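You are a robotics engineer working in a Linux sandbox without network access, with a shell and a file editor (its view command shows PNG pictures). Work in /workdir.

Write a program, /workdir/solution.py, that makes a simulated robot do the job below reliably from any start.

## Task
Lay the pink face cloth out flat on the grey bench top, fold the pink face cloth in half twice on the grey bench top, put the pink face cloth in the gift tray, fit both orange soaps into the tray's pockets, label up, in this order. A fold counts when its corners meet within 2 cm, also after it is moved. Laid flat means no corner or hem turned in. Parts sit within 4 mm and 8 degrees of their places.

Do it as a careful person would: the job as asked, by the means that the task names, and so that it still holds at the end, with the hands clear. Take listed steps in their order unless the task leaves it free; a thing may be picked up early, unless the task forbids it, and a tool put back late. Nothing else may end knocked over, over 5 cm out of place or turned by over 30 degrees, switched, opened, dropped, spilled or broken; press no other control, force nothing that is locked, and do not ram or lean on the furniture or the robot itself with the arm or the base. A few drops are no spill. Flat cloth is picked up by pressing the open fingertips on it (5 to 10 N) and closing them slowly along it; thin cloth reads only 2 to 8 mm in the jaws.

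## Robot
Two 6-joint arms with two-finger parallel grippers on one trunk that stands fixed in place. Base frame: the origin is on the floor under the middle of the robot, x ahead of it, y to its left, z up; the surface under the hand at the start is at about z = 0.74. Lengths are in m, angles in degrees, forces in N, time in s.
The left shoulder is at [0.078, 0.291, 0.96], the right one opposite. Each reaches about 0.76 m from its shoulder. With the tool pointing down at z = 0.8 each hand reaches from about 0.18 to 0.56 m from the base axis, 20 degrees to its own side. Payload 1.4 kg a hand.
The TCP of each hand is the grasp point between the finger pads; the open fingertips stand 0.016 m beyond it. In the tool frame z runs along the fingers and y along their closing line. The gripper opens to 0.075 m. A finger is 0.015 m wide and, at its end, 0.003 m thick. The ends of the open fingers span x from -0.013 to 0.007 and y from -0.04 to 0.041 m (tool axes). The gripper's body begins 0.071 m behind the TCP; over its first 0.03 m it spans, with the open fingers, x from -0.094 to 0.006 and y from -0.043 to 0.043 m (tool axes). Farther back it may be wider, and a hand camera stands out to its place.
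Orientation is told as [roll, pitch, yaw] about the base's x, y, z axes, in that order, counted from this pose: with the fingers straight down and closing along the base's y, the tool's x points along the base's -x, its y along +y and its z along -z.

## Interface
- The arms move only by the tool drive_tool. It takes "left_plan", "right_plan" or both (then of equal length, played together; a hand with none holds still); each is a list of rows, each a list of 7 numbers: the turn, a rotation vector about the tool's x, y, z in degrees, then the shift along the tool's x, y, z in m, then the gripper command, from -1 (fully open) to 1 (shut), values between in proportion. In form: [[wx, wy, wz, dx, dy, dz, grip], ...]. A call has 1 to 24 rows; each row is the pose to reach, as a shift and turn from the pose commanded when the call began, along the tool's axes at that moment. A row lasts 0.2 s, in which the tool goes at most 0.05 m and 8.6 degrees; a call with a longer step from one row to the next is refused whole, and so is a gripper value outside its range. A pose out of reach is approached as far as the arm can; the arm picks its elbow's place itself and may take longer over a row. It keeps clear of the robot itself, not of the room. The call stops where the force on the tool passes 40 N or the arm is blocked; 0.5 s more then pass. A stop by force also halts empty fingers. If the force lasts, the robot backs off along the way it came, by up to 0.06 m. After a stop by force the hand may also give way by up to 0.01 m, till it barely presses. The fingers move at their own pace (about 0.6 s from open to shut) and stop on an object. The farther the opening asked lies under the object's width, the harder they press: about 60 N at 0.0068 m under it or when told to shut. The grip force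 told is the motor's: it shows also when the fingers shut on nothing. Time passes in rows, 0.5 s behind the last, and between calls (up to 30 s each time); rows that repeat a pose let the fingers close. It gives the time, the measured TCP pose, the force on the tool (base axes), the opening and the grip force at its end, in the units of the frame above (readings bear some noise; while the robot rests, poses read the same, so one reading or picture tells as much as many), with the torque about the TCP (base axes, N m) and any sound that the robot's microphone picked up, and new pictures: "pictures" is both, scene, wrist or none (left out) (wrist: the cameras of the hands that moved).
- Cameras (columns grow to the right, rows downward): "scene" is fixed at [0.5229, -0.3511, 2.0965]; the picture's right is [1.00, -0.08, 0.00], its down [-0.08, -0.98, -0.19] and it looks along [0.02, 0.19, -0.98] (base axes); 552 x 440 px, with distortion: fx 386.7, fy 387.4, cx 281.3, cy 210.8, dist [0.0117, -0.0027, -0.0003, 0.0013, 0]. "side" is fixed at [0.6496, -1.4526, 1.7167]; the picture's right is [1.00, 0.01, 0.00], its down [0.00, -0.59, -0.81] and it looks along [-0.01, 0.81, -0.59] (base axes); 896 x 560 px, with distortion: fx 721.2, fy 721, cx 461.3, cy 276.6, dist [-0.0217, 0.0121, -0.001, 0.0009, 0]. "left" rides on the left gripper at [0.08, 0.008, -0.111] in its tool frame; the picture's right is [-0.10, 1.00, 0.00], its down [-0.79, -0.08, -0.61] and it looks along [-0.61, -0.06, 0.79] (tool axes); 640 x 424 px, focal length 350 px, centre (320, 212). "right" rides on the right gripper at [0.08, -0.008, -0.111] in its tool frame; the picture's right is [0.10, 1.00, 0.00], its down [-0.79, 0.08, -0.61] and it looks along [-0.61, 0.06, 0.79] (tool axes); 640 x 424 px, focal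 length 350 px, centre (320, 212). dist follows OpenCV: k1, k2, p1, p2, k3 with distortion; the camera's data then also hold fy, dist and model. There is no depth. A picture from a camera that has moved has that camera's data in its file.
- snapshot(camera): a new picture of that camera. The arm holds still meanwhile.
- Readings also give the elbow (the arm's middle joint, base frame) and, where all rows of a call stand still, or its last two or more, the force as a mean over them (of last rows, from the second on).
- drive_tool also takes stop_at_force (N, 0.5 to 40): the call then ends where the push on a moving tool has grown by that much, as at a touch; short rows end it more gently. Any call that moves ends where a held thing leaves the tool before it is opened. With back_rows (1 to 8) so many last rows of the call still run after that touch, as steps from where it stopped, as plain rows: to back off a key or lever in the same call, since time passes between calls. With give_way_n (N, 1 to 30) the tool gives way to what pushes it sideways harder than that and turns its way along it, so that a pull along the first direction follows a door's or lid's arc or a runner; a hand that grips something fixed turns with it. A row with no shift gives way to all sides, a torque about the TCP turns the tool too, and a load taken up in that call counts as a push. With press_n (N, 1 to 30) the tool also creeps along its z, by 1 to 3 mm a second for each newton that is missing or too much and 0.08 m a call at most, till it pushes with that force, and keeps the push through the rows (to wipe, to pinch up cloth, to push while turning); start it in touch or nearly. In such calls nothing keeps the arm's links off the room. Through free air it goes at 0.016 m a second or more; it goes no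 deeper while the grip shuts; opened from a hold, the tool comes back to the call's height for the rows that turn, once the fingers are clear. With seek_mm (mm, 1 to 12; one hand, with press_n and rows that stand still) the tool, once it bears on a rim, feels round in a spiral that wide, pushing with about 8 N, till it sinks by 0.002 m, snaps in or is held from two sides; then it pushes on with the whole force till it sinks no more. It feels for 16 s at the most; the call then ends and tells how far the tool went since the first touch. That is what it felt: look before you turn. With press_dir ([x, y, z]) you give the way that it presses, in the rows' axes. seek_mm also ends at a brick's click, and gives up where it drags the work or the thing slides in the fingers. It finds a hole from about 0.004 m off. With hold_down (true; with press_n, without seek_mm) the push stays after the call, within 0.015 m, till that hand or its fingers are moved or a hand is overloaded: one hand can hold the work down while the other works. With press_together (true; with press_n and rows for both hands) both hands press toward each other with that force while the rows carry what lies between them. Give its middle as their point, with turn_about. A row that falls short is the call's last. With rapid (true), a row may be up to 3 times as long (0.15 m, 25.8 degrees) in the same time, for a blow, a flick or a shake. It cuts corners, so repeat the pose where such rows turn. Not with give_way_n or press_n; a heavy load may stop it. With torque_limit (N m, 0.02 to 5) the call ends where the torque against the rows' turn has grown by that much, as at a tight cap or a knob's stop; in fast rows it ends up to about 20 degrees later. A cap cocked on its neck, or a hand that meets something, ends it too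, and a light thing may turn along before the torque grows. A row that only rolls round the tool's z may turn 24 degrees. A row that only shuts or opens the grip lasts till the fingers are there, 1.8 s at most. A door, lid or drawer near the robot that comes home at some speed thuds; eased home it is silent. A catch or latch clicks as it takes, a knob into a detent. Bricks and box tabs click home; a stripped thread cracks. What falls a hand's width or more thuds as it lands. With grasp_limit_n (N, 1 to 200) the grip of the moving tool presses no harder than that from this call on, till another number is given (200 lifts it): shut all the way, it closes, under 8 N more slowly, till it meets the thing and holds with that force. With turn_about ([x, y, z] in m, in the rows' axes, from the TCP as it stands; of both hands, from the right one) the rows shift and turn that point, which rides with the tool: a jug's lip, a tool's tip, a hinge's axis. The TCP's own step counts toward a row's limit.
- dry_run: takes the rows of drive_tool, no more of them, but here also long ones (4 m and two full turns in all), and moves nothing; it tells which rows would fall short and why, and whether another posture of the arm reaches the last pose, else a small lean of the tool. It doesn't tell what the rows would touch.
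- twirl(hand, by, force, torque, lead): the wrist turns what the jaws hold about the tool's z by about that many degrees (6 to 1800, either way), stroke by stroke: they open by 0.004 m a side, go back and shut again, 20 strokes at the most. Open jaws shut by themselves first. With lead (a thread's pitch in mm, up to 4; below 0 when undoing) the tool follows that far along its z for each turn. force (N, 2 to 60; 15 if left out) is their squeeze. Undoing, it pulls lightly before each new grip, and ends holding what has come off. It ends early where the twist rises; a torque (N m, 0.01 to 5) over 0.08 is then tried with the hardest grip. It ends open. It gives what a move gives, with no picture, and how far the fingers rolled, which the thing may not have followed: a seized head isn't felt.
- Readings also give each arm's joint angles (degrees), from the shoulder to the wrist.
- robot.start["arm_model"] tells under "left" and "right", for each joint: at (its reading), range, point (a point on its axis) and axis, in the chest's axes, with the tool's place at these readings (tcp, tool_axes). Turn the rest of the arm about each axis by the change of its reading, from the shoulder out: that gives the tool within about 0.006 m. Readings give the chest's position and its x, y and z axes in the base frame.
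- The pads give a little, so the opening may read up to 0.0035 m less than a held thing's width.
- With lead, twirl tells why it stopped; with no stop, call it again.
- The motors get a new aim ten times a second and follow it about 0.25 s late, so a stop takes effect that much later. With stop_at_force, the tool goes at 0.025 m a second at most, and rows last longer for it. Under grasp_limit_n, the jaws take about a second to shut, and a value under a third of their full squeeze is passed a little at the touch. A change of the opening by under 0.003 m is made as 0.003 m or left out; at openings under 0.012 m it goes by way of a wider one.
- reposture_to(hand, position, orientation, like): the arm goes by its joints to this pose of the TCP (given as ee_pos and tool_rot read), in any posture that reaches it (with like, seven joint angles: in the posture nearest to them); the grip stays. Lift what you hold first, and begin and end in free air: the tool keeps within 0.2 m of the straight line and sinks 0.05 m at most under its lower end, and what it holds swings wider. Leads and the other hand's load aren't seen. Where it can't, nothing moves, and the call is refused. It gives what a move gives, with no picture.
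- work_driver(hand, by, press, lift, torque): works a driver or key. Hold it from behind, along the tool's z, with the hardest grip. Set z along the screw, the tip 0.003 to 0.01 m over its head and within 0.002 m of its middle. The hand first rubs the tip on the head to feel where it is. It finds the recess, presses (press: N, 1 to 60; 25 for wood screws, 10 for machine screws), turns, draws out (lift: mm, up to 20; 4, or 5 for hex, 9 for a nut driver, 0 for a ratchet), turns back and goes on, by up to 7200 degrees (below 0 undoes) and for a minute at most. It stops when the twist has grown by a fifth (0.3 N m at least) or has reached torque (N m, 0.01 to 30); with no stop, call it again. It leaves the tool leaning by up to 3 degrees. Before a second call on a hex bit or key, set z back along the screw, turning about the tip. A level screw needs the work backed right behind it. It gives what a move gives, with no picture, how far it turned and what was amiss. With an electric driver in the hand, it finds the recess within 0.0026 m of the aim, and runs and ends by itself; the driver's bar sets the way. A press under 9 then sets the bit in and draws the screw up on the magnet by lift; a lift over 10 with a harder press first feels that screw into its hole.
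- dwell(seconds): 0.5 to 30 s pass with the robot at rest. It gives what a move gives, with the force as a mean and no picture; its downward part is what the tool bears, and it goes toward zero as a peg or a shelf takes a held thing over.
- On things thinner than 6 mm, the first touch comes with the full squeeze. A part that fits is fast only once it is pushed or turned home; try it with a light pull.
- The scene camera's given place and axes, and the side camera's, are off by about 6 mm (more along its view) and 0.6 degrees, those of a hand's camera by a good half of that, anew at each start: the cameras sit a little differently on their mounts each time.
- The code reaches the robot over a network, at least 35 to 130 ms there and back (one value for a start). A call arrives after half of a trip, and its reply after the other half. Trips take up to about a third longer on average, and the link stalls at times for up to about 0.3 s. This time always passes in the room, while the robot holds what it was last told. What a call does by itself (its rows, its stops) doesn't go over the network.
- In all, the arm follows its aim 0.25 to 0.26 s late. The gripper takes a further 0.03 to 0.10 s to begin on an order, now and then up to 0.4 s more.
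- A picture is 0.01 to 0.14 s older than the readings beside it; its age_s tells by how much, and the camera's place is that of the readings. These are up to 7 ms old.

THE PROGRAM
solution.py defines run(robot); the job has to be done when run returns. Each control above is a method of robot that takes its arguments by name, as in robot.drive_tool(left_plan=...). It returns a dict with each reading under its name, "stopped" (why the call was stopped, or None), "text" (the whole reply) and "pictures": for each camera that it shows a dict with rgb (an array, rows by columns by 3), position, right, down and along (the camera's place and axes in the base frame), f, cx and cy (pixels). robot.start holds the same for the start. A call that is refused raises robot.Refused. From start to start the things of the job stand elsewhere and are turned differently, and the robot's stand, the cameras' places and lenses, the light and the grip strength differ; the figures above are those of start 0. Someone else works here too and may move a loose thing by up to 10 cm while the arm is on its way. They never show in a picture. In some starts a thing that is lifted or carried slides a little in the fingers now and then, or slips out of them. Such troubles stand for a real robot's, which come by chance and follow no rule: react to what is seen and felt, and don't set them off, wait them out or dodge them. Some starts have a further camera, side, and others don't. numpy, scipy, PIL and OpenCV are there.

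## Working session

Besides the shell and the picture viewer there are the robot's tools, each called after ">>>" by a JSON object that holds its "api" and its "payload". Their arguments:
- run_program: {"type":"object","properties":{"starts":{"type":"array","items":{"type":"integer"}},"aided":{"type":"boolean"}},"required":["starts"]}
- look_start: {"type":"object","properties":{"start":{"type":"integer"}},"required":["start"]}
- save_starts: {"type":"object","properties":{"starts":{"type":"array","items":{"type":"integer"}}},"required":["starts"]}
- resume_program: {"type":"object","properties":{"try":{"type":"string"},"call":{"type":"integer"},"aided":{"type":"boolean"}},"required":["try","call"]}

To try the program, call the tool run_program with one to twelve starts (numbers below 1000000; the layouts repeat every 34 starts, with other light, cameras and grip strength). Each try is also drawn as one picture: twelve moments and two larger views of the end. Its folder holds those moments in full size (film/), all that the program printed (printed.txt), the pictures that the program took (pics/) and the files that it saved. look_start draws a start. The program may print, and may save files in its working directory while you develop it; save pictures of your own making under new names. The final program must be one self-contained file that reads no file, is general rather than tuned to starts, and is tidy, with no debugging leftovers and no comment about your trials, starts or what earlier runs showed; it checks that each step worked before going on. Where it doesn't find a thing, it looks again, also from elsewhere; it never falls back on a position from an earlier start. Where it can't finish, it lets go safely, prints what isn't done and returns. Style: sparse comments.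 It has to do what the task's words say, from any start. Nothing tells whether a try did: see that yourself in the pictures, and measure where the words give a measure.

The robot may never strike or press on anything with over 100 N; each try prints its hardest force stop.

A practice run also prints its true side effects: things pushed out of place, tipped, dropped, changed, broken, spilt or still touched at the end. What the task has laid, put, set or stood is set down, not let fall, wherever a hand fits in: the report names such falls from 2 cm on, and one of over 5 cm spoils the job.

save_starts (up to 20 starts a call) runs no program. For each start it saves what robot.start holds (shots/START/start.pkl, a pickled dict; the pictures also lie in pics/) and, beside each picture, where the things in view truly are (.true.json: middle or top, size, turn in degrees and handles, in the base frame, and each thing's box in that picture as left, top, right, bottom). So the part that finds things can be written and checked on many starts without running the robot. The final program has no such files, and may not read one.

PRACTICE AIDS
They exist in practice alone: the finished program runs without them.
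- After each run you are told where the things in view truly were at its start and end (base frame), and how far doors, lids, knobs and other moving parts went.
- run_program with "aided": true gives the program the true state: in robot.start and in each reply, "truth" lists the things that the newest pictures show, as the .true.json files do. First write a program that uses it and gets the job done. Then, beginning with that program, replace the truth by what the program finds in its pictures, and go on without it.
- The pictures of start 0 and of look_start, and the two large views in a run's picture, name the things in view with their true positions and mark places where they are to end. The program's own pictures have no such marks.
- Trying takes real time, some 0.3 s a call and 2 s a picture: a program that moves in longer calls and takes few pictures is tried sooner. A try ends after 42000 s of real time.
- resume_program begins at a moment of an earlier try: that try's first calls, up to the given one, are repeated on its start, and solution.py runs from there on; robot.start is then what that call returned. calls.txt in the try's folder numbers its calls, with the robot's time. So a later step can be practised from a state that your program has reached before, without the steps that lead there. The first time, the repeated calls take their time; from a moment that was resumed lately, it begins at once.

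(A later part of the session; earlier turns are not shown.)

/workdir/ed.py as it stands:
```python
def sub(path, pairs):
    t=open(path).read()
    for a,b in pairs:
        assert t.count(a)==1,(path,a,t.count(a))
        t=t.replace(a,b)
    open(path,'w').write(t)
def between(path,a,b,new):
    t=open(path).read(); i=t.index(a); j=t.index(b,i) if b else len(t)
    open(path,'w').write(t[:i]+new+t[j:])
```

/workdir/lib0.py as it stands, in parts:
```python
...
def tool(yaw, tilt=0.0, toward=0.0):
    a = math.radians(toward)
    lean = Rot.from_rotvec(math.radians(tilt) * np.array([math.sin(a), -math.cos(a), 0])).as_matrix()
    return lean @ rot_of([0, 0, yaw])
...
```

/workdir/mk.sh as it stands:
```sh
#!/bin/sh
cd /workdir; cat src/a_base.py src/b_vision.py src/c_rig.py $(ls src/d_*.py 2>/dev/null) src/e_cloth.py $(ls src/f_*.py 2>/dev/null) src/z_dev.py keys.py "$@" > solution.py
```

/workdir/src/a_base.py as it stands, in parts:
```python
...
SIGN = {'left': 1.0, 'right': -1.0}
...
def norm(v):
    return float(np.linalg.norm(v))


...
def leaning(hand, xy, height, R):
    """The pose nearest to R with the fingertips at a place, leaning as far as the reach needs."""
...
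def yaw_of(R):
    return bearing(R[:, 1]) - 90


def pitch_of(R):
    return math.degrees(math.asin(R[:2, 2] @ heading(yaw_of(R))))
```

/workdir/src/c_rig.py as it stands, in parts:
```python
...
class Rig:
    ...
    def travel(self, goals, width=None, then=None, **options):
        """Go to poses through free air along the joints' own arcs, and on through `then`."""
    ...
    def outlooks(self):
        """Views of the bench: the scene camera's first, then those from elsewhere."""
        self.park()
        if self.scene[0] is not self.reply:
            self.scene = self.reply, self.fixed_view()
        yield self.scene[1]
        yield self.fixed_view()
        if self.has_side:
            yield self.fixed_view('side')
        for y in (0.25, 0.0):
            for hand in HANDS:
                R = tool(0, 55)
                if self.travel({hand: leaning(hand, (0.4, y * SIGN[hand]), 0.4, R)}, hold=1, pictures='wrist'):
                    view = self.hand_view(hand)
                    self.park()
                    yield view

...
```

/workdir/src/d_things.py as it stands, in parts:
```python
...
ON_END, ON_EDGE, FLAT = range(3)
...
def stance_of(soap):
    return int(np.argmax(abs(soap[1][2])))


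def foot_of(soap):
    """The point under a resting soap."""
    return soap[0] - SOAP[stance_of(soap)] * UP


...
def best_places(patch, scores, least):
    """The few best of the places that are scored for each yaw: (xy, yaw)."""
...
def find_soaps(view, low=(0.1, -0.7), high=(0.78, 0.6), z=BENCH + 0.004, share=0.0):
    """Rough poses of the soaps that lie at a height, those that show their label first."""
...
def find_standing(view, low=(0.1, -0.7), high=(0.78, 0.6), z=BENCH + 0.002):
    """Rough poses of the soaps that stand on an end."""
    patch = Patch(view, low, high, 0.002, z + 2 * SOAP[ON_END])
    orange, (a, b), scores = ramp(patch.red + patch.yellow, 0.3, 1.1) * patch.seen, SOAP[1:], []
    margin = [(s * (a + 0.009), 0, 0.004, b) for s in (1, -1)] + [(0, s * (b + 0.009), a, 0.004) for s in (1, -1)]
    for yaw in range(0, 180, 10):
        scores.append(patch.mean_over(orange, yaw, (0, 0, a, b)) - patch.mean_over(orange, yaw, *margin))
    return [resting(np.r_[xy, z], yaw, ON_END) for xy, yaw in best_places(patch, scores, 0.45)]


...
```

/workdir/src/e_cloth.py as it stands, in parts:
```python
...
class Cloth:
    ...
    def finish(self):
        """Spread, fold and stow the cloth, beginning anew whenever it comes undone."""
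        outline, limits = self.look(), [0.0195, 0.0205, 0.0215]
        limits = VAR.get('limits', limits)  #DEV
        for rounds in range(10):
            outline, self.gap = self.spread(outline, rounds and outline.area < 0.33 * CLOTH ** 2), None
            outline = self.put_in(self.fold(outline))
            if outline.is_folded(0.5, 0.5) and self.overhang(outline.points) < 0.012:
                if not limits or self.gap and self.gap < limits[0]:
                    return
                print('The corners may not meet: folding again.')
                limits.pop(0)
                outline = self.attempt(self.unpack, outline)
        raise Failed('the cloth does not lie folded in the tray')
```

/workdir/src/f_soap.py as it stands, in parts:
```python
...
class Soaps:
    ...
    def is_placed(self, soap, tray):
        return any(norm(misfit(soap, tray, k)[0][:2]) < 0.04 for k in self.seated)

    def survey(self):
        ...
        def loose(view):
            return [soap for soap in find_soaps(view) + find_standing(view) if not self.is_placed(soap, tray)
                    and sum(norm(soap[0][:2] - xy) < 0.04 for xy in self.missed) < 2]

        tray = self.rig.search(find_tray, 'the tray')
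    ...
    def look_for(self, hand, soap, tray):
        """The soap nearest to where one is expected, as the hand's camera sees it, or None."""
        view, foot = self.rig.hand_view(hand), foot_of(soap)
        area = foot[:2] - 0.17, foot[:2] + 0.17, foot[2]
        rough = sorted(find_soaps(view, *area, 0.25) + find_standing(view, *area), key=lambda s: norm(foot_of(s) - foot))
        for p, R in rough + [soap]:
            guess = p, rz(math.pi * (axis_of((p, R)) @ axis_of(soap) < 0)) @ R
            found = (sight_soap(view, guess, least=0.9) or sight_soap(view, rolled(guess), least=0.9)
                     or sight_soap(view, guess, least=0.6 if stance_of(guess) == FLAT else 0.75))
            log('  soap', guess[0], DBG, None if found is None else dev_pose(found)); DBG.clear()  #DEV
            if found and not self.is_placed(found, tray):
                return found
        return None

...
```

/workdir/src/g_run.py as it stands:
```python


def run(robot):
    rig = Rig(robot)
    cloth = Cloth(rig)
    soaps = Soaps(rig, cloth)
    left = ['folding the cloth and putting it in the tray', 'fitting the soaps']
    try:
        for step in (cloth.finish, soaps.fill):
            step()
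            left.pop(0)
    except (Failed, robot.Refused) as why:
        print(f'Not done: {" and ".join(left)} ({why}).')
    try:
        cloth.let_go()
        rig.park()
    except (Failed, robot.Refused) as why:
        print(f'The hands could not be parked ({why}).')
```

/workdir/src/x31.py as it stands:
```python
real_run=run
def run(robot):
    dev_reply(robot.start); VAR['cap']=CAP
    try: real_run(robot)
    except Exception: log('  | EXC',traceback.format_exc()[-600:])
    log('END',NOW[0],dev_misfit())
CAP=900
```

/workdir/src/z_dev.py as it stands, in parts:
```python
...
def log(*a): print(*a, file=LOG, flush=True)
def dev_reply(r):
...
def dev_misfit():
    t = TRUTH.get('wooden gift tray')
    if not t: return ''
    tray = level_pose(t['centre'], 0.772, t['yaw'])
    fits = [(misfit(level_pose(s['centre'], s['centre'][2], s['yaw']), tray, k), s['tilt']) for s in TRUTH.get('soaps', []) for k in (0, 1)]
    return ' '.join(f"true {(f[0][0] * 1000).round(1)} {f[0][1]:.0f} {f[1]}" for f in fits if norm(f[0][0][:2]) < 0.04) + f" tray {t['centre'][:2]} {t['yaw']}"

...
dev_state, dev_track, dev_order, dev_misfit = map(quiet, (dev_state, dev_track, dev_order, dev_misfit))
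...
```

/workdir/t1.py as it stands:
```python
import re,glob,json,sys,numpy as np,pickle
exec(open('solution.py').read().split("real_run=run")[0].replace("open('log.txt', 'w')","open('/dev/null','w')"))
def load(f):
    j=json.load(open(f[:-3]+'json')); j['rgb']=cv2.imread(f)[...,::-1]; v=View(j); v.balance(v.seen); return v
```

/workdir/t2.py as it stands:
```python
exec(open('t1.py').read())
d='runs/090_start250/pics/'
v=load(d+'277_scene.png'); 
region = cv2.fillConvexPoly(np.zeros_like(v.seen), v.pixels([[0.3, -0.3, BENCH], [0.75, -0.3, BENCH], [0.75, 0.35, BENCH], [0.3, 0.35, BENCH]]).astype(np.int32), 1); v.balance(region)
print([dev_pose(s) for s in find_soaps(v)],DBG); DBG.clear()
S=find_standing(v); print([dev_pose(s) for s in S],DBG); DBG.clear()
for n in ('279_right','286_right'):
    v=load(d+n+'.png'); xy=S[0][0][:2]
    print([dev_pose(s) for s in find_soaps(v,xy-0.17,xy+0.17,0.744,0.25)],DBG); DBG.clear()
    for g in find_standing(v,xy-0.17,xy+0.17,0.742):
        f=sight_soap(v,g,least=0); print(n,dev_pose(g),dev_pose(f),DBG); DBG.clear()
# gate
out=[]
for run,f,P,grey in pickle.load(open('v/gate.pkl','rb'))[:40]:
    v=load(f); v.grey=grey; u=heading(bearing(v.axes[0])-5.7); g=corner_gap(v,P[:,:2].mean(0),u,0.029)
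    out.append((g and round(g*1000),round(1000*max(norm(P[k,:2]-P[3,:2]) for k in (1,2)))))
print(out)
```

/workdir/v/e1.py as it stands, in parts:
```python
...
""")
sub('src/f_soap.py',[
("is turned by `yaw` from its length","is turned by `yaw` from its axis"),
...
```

```bash
cd /workdir; sed -i 's/best_places(patch, scores, 0.45)/best_places(patch, scores, 0.22)/' src/d_things.py; ./mk.sh src/g_run.py src/x31.py; sed -i 's/xy=S\[0\]\[0\]\[:2\]/xy=np.array([0.29,-0.22])/' t2.py; sed -i 's/^    for g in find_standing(v,xy-0.17,xy+0.17,0.742):/    for g in find_standing(v,xy-0.17,xy+0.17,0.742)+find_soaps(v,xy-0.17,xy+0.17,0.744,0.25):/' t2.py; python3 t2.py; tail -30 runs/090_start250/calls.txt | head -5; cat runs/090_start250/printed.txt
```

```text
['[ 502. -318. 754.] [ 0. 0. 10.]', '[ 316. -214. 754.] [0. 0. 0.]'] {'soaps': [0.42, 0.11, -0.03]}
['[ 292. -218. 768.] [-20. -90.  0.]', '[ 434. -120. 768.] [-80. -90.  0.]', '[ 342. -138. 768.] [-70. -90.  0.]', '[ 540. -330. 768.] [-90. -90.  0.]'] {'soaps': [0.36, 0.25, 0.23, 0.22, -0.21]}
['[ 304. -224. 754.] [0. 0. 0.]', '[ 382. -136. 754.] [ 0.  0. 140.]', '[ 292. -170. 754.] [ 0. 0. 30.]'] {'soaps': [0.12, 0.08, 0.07, -0.02]}
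279_right [ 282. -222. 768.] [-20. -90.  0.] [ 277.4 -216.7 760.4] [ 69.1 -89. -91.1] {'soaps': [0.65, 0.5, 0.4, 0.25, -0.07, 0.12, 0.08, 0.07, -0.02], 'soap': [0.92, 0.67, 0.92, 0.92, 0.92, 0.92, 0.92]}
279_right [ 336. -160. 768.] [-80. -90.  0.] [ 326.3 -156.5 769.9] [ 88.6 -88.6 -170.6] {'soap': [0.34, 0.34, 0.35, 0.34, 0.34, 0.34, 0.34]}
279_right [ 434. -144. 768.] [-90. -90.  0.] [ 440.6 -139.9 771.9] [ 64.5 -87.7 -147.3] {'soap': [0.24, 0.24, 0.23, 0.17, 0.23, 0.23, 0.22]}
279_right [ 344. -258. 768.] [-90. -90.  0.] [ 341. -256.7 768.7] [ 81.8 -88.6 -163.6] {'soap': [0.33, 0.15, 0.33, 0.23, 0.32, 0.26, 0.31]}
279_right [ 304. -224. 754.] [0. 0. 0.] [ 299.9 -221.7 759.2] [ 2.7 -3.4 -2.4] {'soap': [0.33, 0.32, 0.34, 0.32, 0.24, 0.33, 0.31]}
279_right [ 382. -136. 754.] [ 0.  0. 140.] [ 370.4 -149.8 759.7] [ -0.6 -6.4 141.2] {'soap': [0.28, 0.28, 0.28, 0.28, 0.28, 0.28, 0.23]}
279_right [ 292. -170. 754.] [ 0. 0. 30.] [ 291. -167.  750.1] [ 2.3 1.1 18.1] {'soap': [0.31, 0.25, 0.3, 0.27, 0.31, 0.3, 0.31]}
['[ 316. -230. 754.] [0. 0. 0.]', '[ 394. -280. 754.] [ 0. 0. 40.]'] {'soaps': [0.15, 0.06, -0.03]}
286_right [ 290. -214. 768.] [-20. -90.  0.] [ 288.5 -217.  764.6] [ 95.7 -87. -118.3] {'soaps': [0.61, 0.38, 0.37, 0.23, -0.22, 0.15, 0.06, -0.03], 'soap': [1.0, 1.0, 1.0, 1.0, 1.0, 1.0, 1.0]}
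286_right [ 440. -278. 768.] [-90. -90.  0.] [ 430.7 -287.  761.7] [-176.3 -83.4  85.6] {'soap': [0.22, 0.22, 0.24, 0.2, 0.24, 0.22, 0.2]}
286_right [ 354. -288. 768.] [ 70. -90.  0.] [ 356.3 -289.8 770.8] [-147.7 -84.2 -116.3] {'soap': [0.35, 0.28, 0.39, 0.24, 0.33, 0.38, 0.24]}
286_right [ 336. -162. 768.] [-90. -90.  0.] [ 338.7 -162.9 758.8] [ 81.6 -87.4 -164.3] {'soap': [0.34, 0.25, 0.24, 0.3, 0.26, 0.2, 0.34]}
286_right [ 316. -230. 754.] [0. 0. 0.] [ 308.5 -223.7 773.1] [ 2.6 0.9 -3.2] {'soap': [0.36, 0.36, 0.43, 0.38, 0.34, 0.43, 0.36]}
286_right [ 394. -280. 754.] [ 0. 0. 40.] [ 401.6 -285.7 760.6] [-0.9 0.6 53. ] {'soap': [0.27, 0.27, 0.26, 0.23, 0.27, 0.27, 0.26]}
[(22, 22), (19, 20), (15, 8), (17, 17), (17, 15), (14, 14), (12, 9), (17, 16), (None, 13), (10, 13), (19, 12), (20, 20), (21, 18), (21, 21), (18, 19), (None, 9), (19, 17), (10, 6), (14, 12), (None, 8), (23, 27), (10, 8), (16, 17), (None, 3), (None, 19), (17, 14), (16, 17), (20, 17), (22, 21), (None, 19), (23, 17), (14, 7), (12, 11), (11, 8), (19, 18), (16, 17), (21, 17), (18, 15), (23, 20), (19, 17)]
249 328.4 s dry_run
250 333.1 s drive_tool
251 333.2 s snapshot
252 334.2 s dry_run
253 337.1 s drive_tool
Not done: fitting the soaps (a soap is not to be seen).<sys>:0: UserWarning: Gimbal lock detected. Setting third angle to zero since it is not possible to uniquely determine all angles.
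```

```bash
cd /workdir; cat > t4.py <<'E'
exec(open('t1.py').read())
for h in (0.2,0.25,0.3,0.35):
  for xy in ((0.24,0.25),(0.24,0.0),(0.3,0.25),(0.3,0)):
    p,R=leaning('left',xy,h,tool(0,0)); print(h,xy,round(pitch_of(R)),round(yaw_of(R)),(R@[-0.61,-0.06,0.79]).round(2))
E
python3 t4.py
```

```text
0.2 (0.24, 0.25) 0 0 [ 0.61 -0.06 -0.79]
0.2 (0.24, 0.0) 0 0 [ 0.61 -0.06 -0.79]
0.2 (0.3, 0.25) 0 0 [ 0.61 -0.06 -0.79]
0.2 (0.3, 0) 0 0 [ 0.61 -0.06 -0.79]
0.25 (0.24, 0.25) 2 0 [ 0.64 -0.07 -0.77]
0.25 (0.24, 0.0) 2 0 [ 0.64 -0.11 -0.76]
0.25 (0.3, 0.25) 0 0 [ 0.61 -0.06 -0.79]
0.25 (0.3, 0) 5 0 [ 0.68 -0.14 -0.72]
0.3 (0.24, 0.25) 15 9 [ 0.8  -0.01 -0.6 ]
0.3 (0.24, 0.0) 7 -1 [ 0.7  -0.21 -0.68]
0.3 (0.3, 0.25) 14 0 [ 0.78 -0.1  -0.62]
0.3 (0.3, 0) 10 -1 [ 0.74 -0.22 -0.64]Traceback (most recent call last):
  File "/workdir/t4.py", line 4, in <module>
    p,R=leaning('left',xy,h,tool(0,0)); print(h,xy,round(pitch_of(R)),round(yaw_of(R)),(R@[-0.61,-0.06,0.79]).round(2))
        ~~~~~~~^^^^^^^^^^^^^^^^^^^^^^^
  File "<string>", line 171, in leaning
Failed: the left hand cannot reach [0.24, 0.25]
```

```bash
cd /workdir; cat > v/e2.py <<'E'
import sys; sys.path.insert(0,'.')
from ed import *
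sub('src/c_rig.py',[("""                R = tool(0, 55)
                if self.travel({hand: leaning(hand, (0.4, y * SIGN[hand]), 0.4, R)}, hold=1, pictures='wrist'):
""","""                if self.travel({hand: leaning(hand, (0.26, y * SIGN[hand]), 0.24, tool(0))}, hold=1, pictures='wrist'):
""")])
sub('src/d_things.py',[("best_places(patch, scores, 0.22)","best_places(patch, scores, 0.28)")])
sub('src/f_soap.py',[("""            return [soap for soap in find_soaps(view) + find_standing(view) if not self.is_placed(soap, tray)
                    and sum(norm(soap[0][:2] - xy) < 0.04 for xy in self.missed) < 2]
""","""            soaps = [soap for soap in find_soaps(view) + find_standing(view) if not self.is_placed(soap, tray)
                     and sum(norm(soap[0][:2] - xy) < 0.04 for xy in self.missed) < 2]
            return [soap for soap in soaps if stance_of(soap) == FLAT] or soaps
"""),("""        rough = sorted(find_soaps(view, *area, 0.25) + find_standing(view, *area), key=lambda s: norm(foot_of(s) - foot))
""","""        rough = sorted(find_soaps(view, *area, 0.25) + find_standing(view, *area),
                       key=lambda s: (stance_of(s) != stance_of(soap), norm(foot_of(s) - foot)))
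""")])
sub('src/e_cloth.py',[("""                if not limits or self.gap and self.gap < limits[0]:
                    return
                print('The corners may not meet: folding again.')
                limits.pop(0)
""","""                if self.gap and self.gap < limits.pop(0):
                    return
                if not limits:
                    return print('The corners of the folded cloth may lie over 2 cm apart.')
                print('The corners may not meet: folding again.')
"""),("[0.0195, 0.0205, 0.0215]","[0.0195, 0.02, 0.021, 0.022]")])
sub('src/e_cloth.py',[("if self.gap and self.gap < limits.pop(0):","if limits.pop(0) > (self.gap or math.inf):")])
E
python3 v/e2.py; cat > src/x57.py <<'E'
real_run=run
def run(robot):
    dev_reply(robot.start); VAR['cap']=CAP; VAR['limits']=[0,0.0195,0.0205]
    Soaps.fill=lambda self:None
    try: real_run(robot)
    except TimeoutError: pass
    except Exception: log('  | EXC',traceback.format_exc()[-600:])
    log('END',NOW[0],dev_misfit())
CAP=640
E
./mk.sh src/g_run.py src/x31.py; cat fake.py | head -70; W=0.0104 SEQ="[0,1,2,3,4,4,6]" python3 fake.py 4 | tail -20
```

```text
# dry check: kinematic robot with a painted flat cloth
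import pickle,json,sys,numpy as np,cv2
G={}; exec(open('solution.py').read(),G); globals().update({k:v for k,v in G.items() if not k.startswith('__')})
import os
SEQ=eval(os.environ.get('SEQ','[0,1,2,3,4]'))
class Fake:
    class Refused(Exception): pass
    def __init__(s,n):
        s.start=pickle.load(open(f'shots/{n}/start.pkl','rb')); s.start['truth']=json.load(open(f'shots/{n}/pics/000_scene.true.json'))['things']; s.st=dict(s.start); s.looks=0
        s.polys=[None,[(.54,.28),(.30,.27),(.29,.02),(.46,.04),(.53,.15)],[(.575,.283),(.31,.283),(.31,.018),(.575,.018)],[(.47,.283),(.335,.283),(.335,.018),(.47,.018)],[(.47,.15),(.335,.15),(.335,.018),(.47,.018)],[(.415,.128),(.28,.128),(.28,-.008),(.415,-.008)]]
        v=View(s.start['pictures']['scene']); v.balance(v.seen); o=find_cloth(v); s.polys[0]=o.points; t=find_tray(v); G['find_tray']=lambda view,*a:t; s.polys.append(points_of(t,BED+np.array([[1,1,0],[-1,1,0],[-1,-1,0],[1,-1,0]])*0.068)[:,:2])
    def paint(s,cam):
        cam=dict(cam); im=np.full(cam['rgb'].shape,150,np.uint8); P=np.array(s.polys[SEQ[min(max(s.looks-1,0),len(SEQ)-1)]]); P=np.vstack([np.linspace(a,b,30) for a,b in zip(P,np.roll(P,-1,0))])
        cv2.fillPoly(im,[np.clip(View(cam).pixels(np.c_[P,np.full(len(P),0.743)]),-5000,5000).astype(np.int32)],(220,160,162)); cam['rgb']=im; return cam
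    def drive_tool(s,**k):
        s.st=dict(s.st); s.st['text']=''; s.st['pictures']={}
        for h in('left','right'):
            if h+'_plan' in k:
                rows=np.array(k[h+'_plan']); assert len(rows)<=24
                assert np.linalg.norm(np.diff(np.vstack([np.zeros(3),rows[:,3:6]]),axis=0),axis=1).max()<=(0.15 if k.get("rapid") else 0.05)
                R=Rot.from_euler('xyz',s.st[h+'_tool_rot'],degrees=True).as_matrix()@DOWN; r=rows[-1]
                p=np.array(s.st[h+'_ee_pos'])+R@r[3:6]; R=R@Rot.from_rotvec(r[:3],degrees=True).as_matrix()
                s.st[h+'_ee_pos']=list(p); s.st[h+'_tool_rot']=list(Rot.from_matrix(R@DOWN).as_euler('xyz',degrees=True))
                s.st[h+'_width']=max(float(os.environ.get("W",0.008)),(1-r[6])/2*SPAN); s.st[h+'_finger_force']=50*(r[6]>0.9)
                if k.get('pictures'):
                    g=SIGN[h]; A=np.array([[-0.10*g,1,0],[-.79,-.08*g,-.61],[-.61,-.06*g,.79]])@R.T
                    s.st['pictures'][h]=s.paint(dict(s.start['pictures'][h],position=p+R@[0.08,0.008*g,-0.111],right=A[0],down=A[1],along=A[2]))
        s.st['time_s']+=0.2*len(rows)+0.6
        return s.st
    def reposture_to(s,hand,position,orientation):
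        s.st=dict(s.st); s.st[hand+'_ee_pos']=position; s.st[hand+'_tool_rot']=orientation; return s.st
    def dry_run(s,**k):
        assert all(len(v)<=24 for v in k.values()); return dict(text='every row is in reach')
    def snapshot(s,camera):
        s.looks+=camera=='scene'; return dict(truth=s.start['truth'],text='',pictures={camera:s.paint(s.start['pictures'][camera])})
for n in map(int,sys.argv[1:]):
    f=Fake(n); G['run'](f); print(n,f.st['time_s'])
The corners may not meet: folding again.
4 901.5999999999999
```

```bash
cd /workdir; grep -n -E "EXC|GAP|SHAKE|STOW|FOLD|NOTE" log.txt | head -30; ./mk.sh src/g_run.py src/x57.py; cat src/z_dev.py | sed -n 1,114p; cat q.py
```

```text
19:NOTE level right -12.3 -12.3
27:NOTE level right -12.8 -20.0
38:NOTE doubled
40:FOLD1
48:NOTE level right -14.0 -20.0
56:NOTE level right -14.0 -20.0
69:NOTE again
76:NOTE again
139:FOLD2
148:NOTE level left -10.7 -20.0
152:NOTE level left -10.7 -20.0
186:STOW
192:NOTE level right -18.4 -20.0
196:NOTE level right -18.4 -20.0
203:NOTE again
207:NOTE again
222:GAP None None
226:SHAKE right [ 0.486 -0.232] {'push': 4.0, 'level': np.float64(-0.007752898268616938)}
234:SHAKE right [ 0.398 -0.272] {'level': np.float64(0.005000000000000001)}
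242:SHAKE right [ 0.378 -0.175] {'level': np.float64(0.005000000000000001)}
250:SHAKE right [ 0.478 -0.152] {'level': np.float64(0.005000000000000001)}
258:SHAKE right [ 0.398 -0.272] {'level': np.float64(0.005000000000000001)}
266:SHAKE right [ 0.378 -0.175] {'level': np.float64(0.005000000000000001)}
274:SHAKE right [ 0.496 -0.252] {'level': np.float64(0.005000000000000001)}
282:SHAKE right [ 0.478 -0.152] {'level': np.float64(0.005000000000000001)}
290:SHAKE right [ 0.398 -0.272] {'level': np.float64(0.005000000000000001)}
298:SHAKE right [ 0.378 -0.175] {'level': np.float64(0.005000000000000001)}
306:SHAKE right [ 0.496 -0.252] {'level': np.float64(0.005000000000000001)}
314:SHAKE right [ 0.496 -0.252] {'level': np.float64(0.005000000000000001)}
322:SHAKE right [ 0.398 -0.272] {'level': np.float64(0.005000000000000001)}
import time, traceback
np.set_printoptions(precision=3, suppress=True, linewidth=220)
LOG = open('log.txt', 'w'); T0 = time.time(); TRUTH = {}; NOW = [0]; VAR = {}
def log(*a): print(*a, file=LOG, flush=True)
def dev_reply(r):
    NOW[0] = r.get('time_s', NOW[0])
    soaps = []
    for t in r.get('truth') or []:
        TRUTH[t['name']] = t
        if 'guest soap' in t['name']: soaps.append(t)
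    if soaps: TRUTH['soaps'] = soaps
    extra = [l for l in r['text'].split('\n') if l.startswith(('stopped', 'left hand', 'right hand', 'sound', 'heard'))]
    if extra: log('  |', str(extra)[:230])
def dev_show(rig, hands, tag):
    for h in ([hands] if isinstance(hands, str) else hands):
        p, R = rig.pose(h); L = rig.reply
        log(f"  {tag:7s} t={L['time_s']:.0f} {h[0]} p={p} e={((p - rig.arms[h].goal[0]) * 1000).round(1)} rot={np.round(L[h + '_tool_rot'])} F={np.round(L.get(h + '_mean force', L[h + '_wrist_force']))} w={L[h + '_width']} ff={L[h + '_finger_force']}")
def dev_side(rig):
    try: dev_reply(rig.robot.snapshot(camera='side'))
    except Exception: pass
def dev_outline(o):
    c = TRUTH.get('pink face cloth'); s = ''
    if c:
        oc = np.array(c['own_corners']); s = f"open={c['lies_open']} top={c['top_z']} oc={oc.round(3).tolist()}"
    log(f"LOOK t={NOW[0]:.0f}/{time.time() - T0:.0f} area={o.area / CLOTH ** 2:.2f} angles={[round(k.angle) for k in o.corners]} {s}")
def dev_gaps(tag, u, v):
    c = TRUTH.get('pink face cloth')
    if not c: return
    oc = np.array(c['own_corners']); B = np.array([u, v])
    log('GAPS', tag, ' '.join(f"{i}-{j}:{((B @ (oc[i, :2] - oc[j, :2])) * 1000).round().astype(int).tolist()}" for i, j in ((1, 0), (2, 3), (0, 3), (1, 2))), 'z', ((oc[:, 2] - BENCH) * 1000).round().astype(int).tolist(), 'max', round(1000 * max(norm(a[:2] - b[:2]) for a in oc for b in oc)))
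def which(robot):
    k = np.array(robot.start['pictures']['scene']['position'])
    return min(KEYS, key=lambda i: np.linalg.norm(KEYS[i] - k))

def dev_pose(pose): return f"{(pose[0] * 1000).round(1)} {Rot.from_matrix(pose[1]).as_euler('xyz', degrees=True).round(1)}".replace('  ', ' ')
def dev_misfit():
    t = TRUTH.get('wooden gift tray')
    if not t: return ''
    tray = level_pose(t['centre'], 0.772, t['yaw'])
    fits = [(misfit(level_pose(s['centre'], s['centre'][2], s['yaw']), tray, k), s['tilt']) for s in TRUTH.get('soaps', []) for k in (0, 1)]
    return ' '.join(f"true {(f[0][0] * 1000).round(1)} {f[0][1]:.0f} {f[1]}" for f in fits if norm(f[0][0][:2]) < 0.04) + f" tray {t['centre'][:2]} {t['yaw']}"

def dev_resync(rig):
    for h in HANDS:
        R = tool(55 * SIGN[h]); p = over((0.21, 0.53 * SIGN[h]), 0.17, R)
        rig.reply = rig.robot.reposture_to(hand=h, position=p.tolist(), orientation=Rot.from_matrix(R @ DOWN).as_euler('xyz', degrees=True).tolist())
        rig.arms[h].sent = rig.arms[h].goal = (p, R)
def true_pairs(u, v):
    """fold 1: {hand: top - bottom}"""
    oc = np.array(TRUTH['pink face cloth']['own_corners']); k = np.argsort(-oc[:, :2] @ v); out = {}
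    for h, pair in zip(HANDS, (k[:2], k[2:])):
        b, t = pair[np.argsort(oc[pair, 2])]; out[h] = (t, b)
    return out
def dev_state(tag, u, v):
    c = TRUTH['pink face cloth']; oc = np.array(c['own_corners']); B = np.array([u, v]); P = VAR.get('pairs')
    if not P: return
    r = lambda a: np.round(np.asarray(a) * 1000).astype(int).tolist()
    A, Bq, C, D = P['right'][1], P['right'][0], P['left'][0], P['left'][1]
    d = lambda i, j: r(B @ (oc[i, :2] - oc[j, :2]))
    far = norm(oc[A, :2] - oc[D, :2]) > 0.15
    log('ST', tag, f"B-A{d(Bq, A)} C-D{d(C, D)}" if far else f"B{d(Bq, A)} C{d(C, A)} D{d(D, A)} max={round(1000 * max(norm(a[:2] - b[:2]) for a in oc for b in oc))}",
        'z', r(oc[[A, Bq, C, D], 2] - BENCH), 'A', r(B @ oc[A, :2]), *(['D', r(B @ oc[D, :2])] if far else []), 'top', r(c['top_z'] - BENCH), f't={NOW[0]:.0f}')
    SHOTS.append((NOW[0], tag, oc[[A, Bq, C, D]].tolist())); __import__('json').dump(SHOTS, open('shots.json', 'w'))
SHOTS = []
dev_gaps = dev_state
def dev_track(tag, job, u, v):
    """own corners (ordered as at the flat look) and fingertips, in u, v"""
    oc = np.array(TRUTH['pink face cloth']['own_corners'])[VAR['order']]; B = np.array([u, v])
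    r = lambda a: np.round(np.asarray(a) * 1000).astype(int).tolist()
    f = lambda p: r(np.r_[B @ p[:2], p[2] - BENCH])
    log('TR', tag, 'L tip', f(tips(*job.rig.pose('left'))), 'C', f(oc[0]), 'D', f(oc[3]), 'sh', r(B @ job.shift['left']), '| R tip', f(tips(*job.rig.pose('right'))), 'B', f(oc[1]), 'A', f(oc[2]), 'sh', r(B @ job.shift['right']), 'top', r(TRUTH['pink face cloth']['top_z'] - BENCH))
def dev_order(quad):
    oc = np.array(TRUTH['pink face cloth']['own_corners'])[:, :2]
    VAR['order'] = k = [int(np.argmin(np.linalg.norm((oc - oc.mean(0)) - (q - quad.mean(0)), axis=1))) for q in quad]
    VAR['pairs'] = dict(left=(k[0], k[3]), right=(k[1], k[2]))
def dev_bite(job, spots, u, v):
    job.rig.stay(HANDS, pictures='wrist'); dev_reply(job.rig.robot.snapshot(camera='scene')); dev_track('pinch', job, u, v)
    oc = np.array(TRUTH['pink face cloth']['own_corners'])[VAR['order']]
    log('BITE', *[f"{h[0]} gauged {(s.at - s.mark) @ u * 1000:.0f} true {265 - (oc[j, :2] - oc[i, :2]) @ u * 1000:.0f}" for (h, s), (i, j) in zip(spots.items(), ((0, 3), (1, 2)))])
def dev_view(job, tag, hand, xy, way):
    P = VAR['pairs']; oc = np.array(TRUTH['pink face cloth']['own_corners'])[[P['right'][1], P['right'][0], P['left'][0], P['left'][1]]]
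    rig = job.rig; pic = dict(rig.reply['pictures'][hand]); pic['rgb'] = np.asarray(pic['rgb'], np.uint8)
    __import__('pickle').dump(dict(pic=pic, pose=rig.pose(hand), hand=hand, xy=xy + job.shift[hand], way=way, oc=oc, mounts=rig.arms[hand].mounts, floor=job.floor[hand]), open(f'view_{tag}_{NOW[0]:.0f}.pkl', 'wb'))
    log('  view', tag, hand)

def dev_tray(job, o):
    w = job.spine; c = points_of(job.tray, BED)[:2]; rel = (o.points - c) @ np.array([w, left_of(w)]).T
    log('BED along', (rel[:, 0].min() * 1000).round(), (rel[:, 0].max() * 1000).round(), 'across', (rel[:, 1].min() * 1000).round(), (rel[:, 1].max() * 1000).round(), 'area', round(o.area / CLOTH ** 2, 3), 'overhang', round(job.overhang(o.points), 3), 'tray', job.tray[0][:2].round(3))
def quiet(f):
    def g(*a, **k):
        try: return f(*a, **k)
        except (KeyError, TypeError): return None
    return g
dev_state, dev_track, dev_order, dev_misfit = map(quiet, (dev_state, dev_track, dev_order, dev_misfit))
def dev_crease(job, quad, u, v, turns):
    if not VAR.get('crease'): return
    rig, keep, out = job.rig, dict(job.shift), []
    for corner, s, R in ((quad[1], 1, turns[1]), (quad[0], -1, turns[0])):
        spot = Spot(corner + s * 0.04 * v + 0.035 * u, corner + s * 0.035 * v, R)
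        above = lambda z: job.paths({'left': [spot.stop(0.053, z)]})
        rig.travel({'left': above(0.07)['left'][0][:2]}, 0.053, then=above(0.035), hold=1)
        rig.settle(['left'], 0.003, 2); rig.stay(['left'], pictures='wrist')
        c = job.sight('left', quad, spot.mark, 0.03, z=0.011)
        out += [np.array([u, v]) @ (job.shift['left'] - keep['left']) * 1000 if c is not None else None]
        job.shift = dict(keep); rig.rise(['left'], 0.07)
    log('CREASE', out)

def dev_phase(job, tag, layers):
    if VAR.get('phase') and layers == 1 and 'uv' in VAR:
        job.rig.stay(HANDS, pictures='wrist'); dev_track(tag, job, *VAR['uv']); dev_show(job.rig, HANDS, tag)

def dev_pat(job, tag, pins):
    job.rig.stay(list(pins), pictures='wrist'); w = pins['left'].inward
    dev_state(tag + str(3 - len(pins)), *(VAR['uv'] if len(pins) == 2 else (w, left_of(w))))
import re,glob,sys,numpy as np
def nums(s): return [float(x) for x in re.findall(r'-?\d+\.?\d*',s)]
def rows(runs):
  out=[]
  for r in runs:
    for f in sorted(glob.glob(f'runs/{r}_start*/log.txt')):
        c=dict(name=f.split('/')[1].replace('_start','_'),notes=[]); ph=None
        for l in open(f):
            l=l.rstrip().replace('np.float64','')
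            if l in('FOLD1','FOLD2','STOW'): ph=l
            if l.startswith(('NOTE','SHAKE','SLIDE')) or 'stopped in' in l: c['notes'].append((ph or '-')[-1]+':'+l.replace('NOTE ','').strip(" |['")[:12])
            if l.startswith('ST '):
                t=l.split()[1]; n=nums(l.split(t)[1].replace('B-A','').replace('C-D',''))
                if t=='fold1': c['f1']=np.array(n[:4])
                elif 'max=' in l and (t=='fold2' or t not in c or t=='stow'): c[t]=np.array(n[:6]); c[t+'m']=n[6]; c[t+'z']=n[7:11]
            if l.startswith('BED'): c['bed']=nums(l)
            if ph=='STOW' and l.startswith('  pinch'): c['w']=float(re.search(r'w=([\d.]+)',l)[1])*1000; c['ez']=nums(l.split('e=')[1])[2]
            if ph=='STOW' and l.startswith('  gauge'): c['g']=nums(l)
            if ph=='STOW' and l.startswith('  LEVEL'): c['lev']=nums(l)[1:]
        out.append(c)
  return out
f=lambda v:' '.join(f'{int(round(x)):3d}' for x in v)
if __name__=='__main__':
  R=rows(sys.argv[1:])
  for c in R:
    if 'stow' in c: print(c['name'],'f1',f(c['f1']),'|f2',f(c['fold2']),f"m{c['fold2m']:.0f}",'|d',f(c['stow']-c['fold2']),f"M{c['stowm']:.0f}",'|held',f(c['held']),f"w{c['w']:.1f} ez{c['ez']:.0f} ar{c['bed'][4]:.3f}",*c['notes'])
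    else: print(c['name'],'f1',f(c.get('f1',[])),'|f2',f(c.get('fold2',[])),*c['notes'])
  S=[c for c in R if 'stow' in c and c['stowm']<35]
  for k,v in (('f1',[c['f1'] for c in S]),('f2',[c['fold2'] for c in S]),('d',[c['stow']-c['fold2'] for c in S]),('fin',[c['stow'] for c in S]),('bed',[c['bed'][:4] for c in S])):
    print(k.ljust(4),np.round(np.mean(v,0),1).tolist(),np.round(np.std(v,0),1).tolist())
  v=np.array([c['stow'] for c in S]); CD=v[:,2:4]-v[:,4:6]; CB=v[:,2:4]-v[:,0:2]
  print('fin CD',CD.mean(0).round(1),CD.std(0).round(1),'CB',CB.mean(0).round(1),CB.std(0).round(1),'ok',sum(c['stowm']<=20 for c in S),'of',len(R))
```

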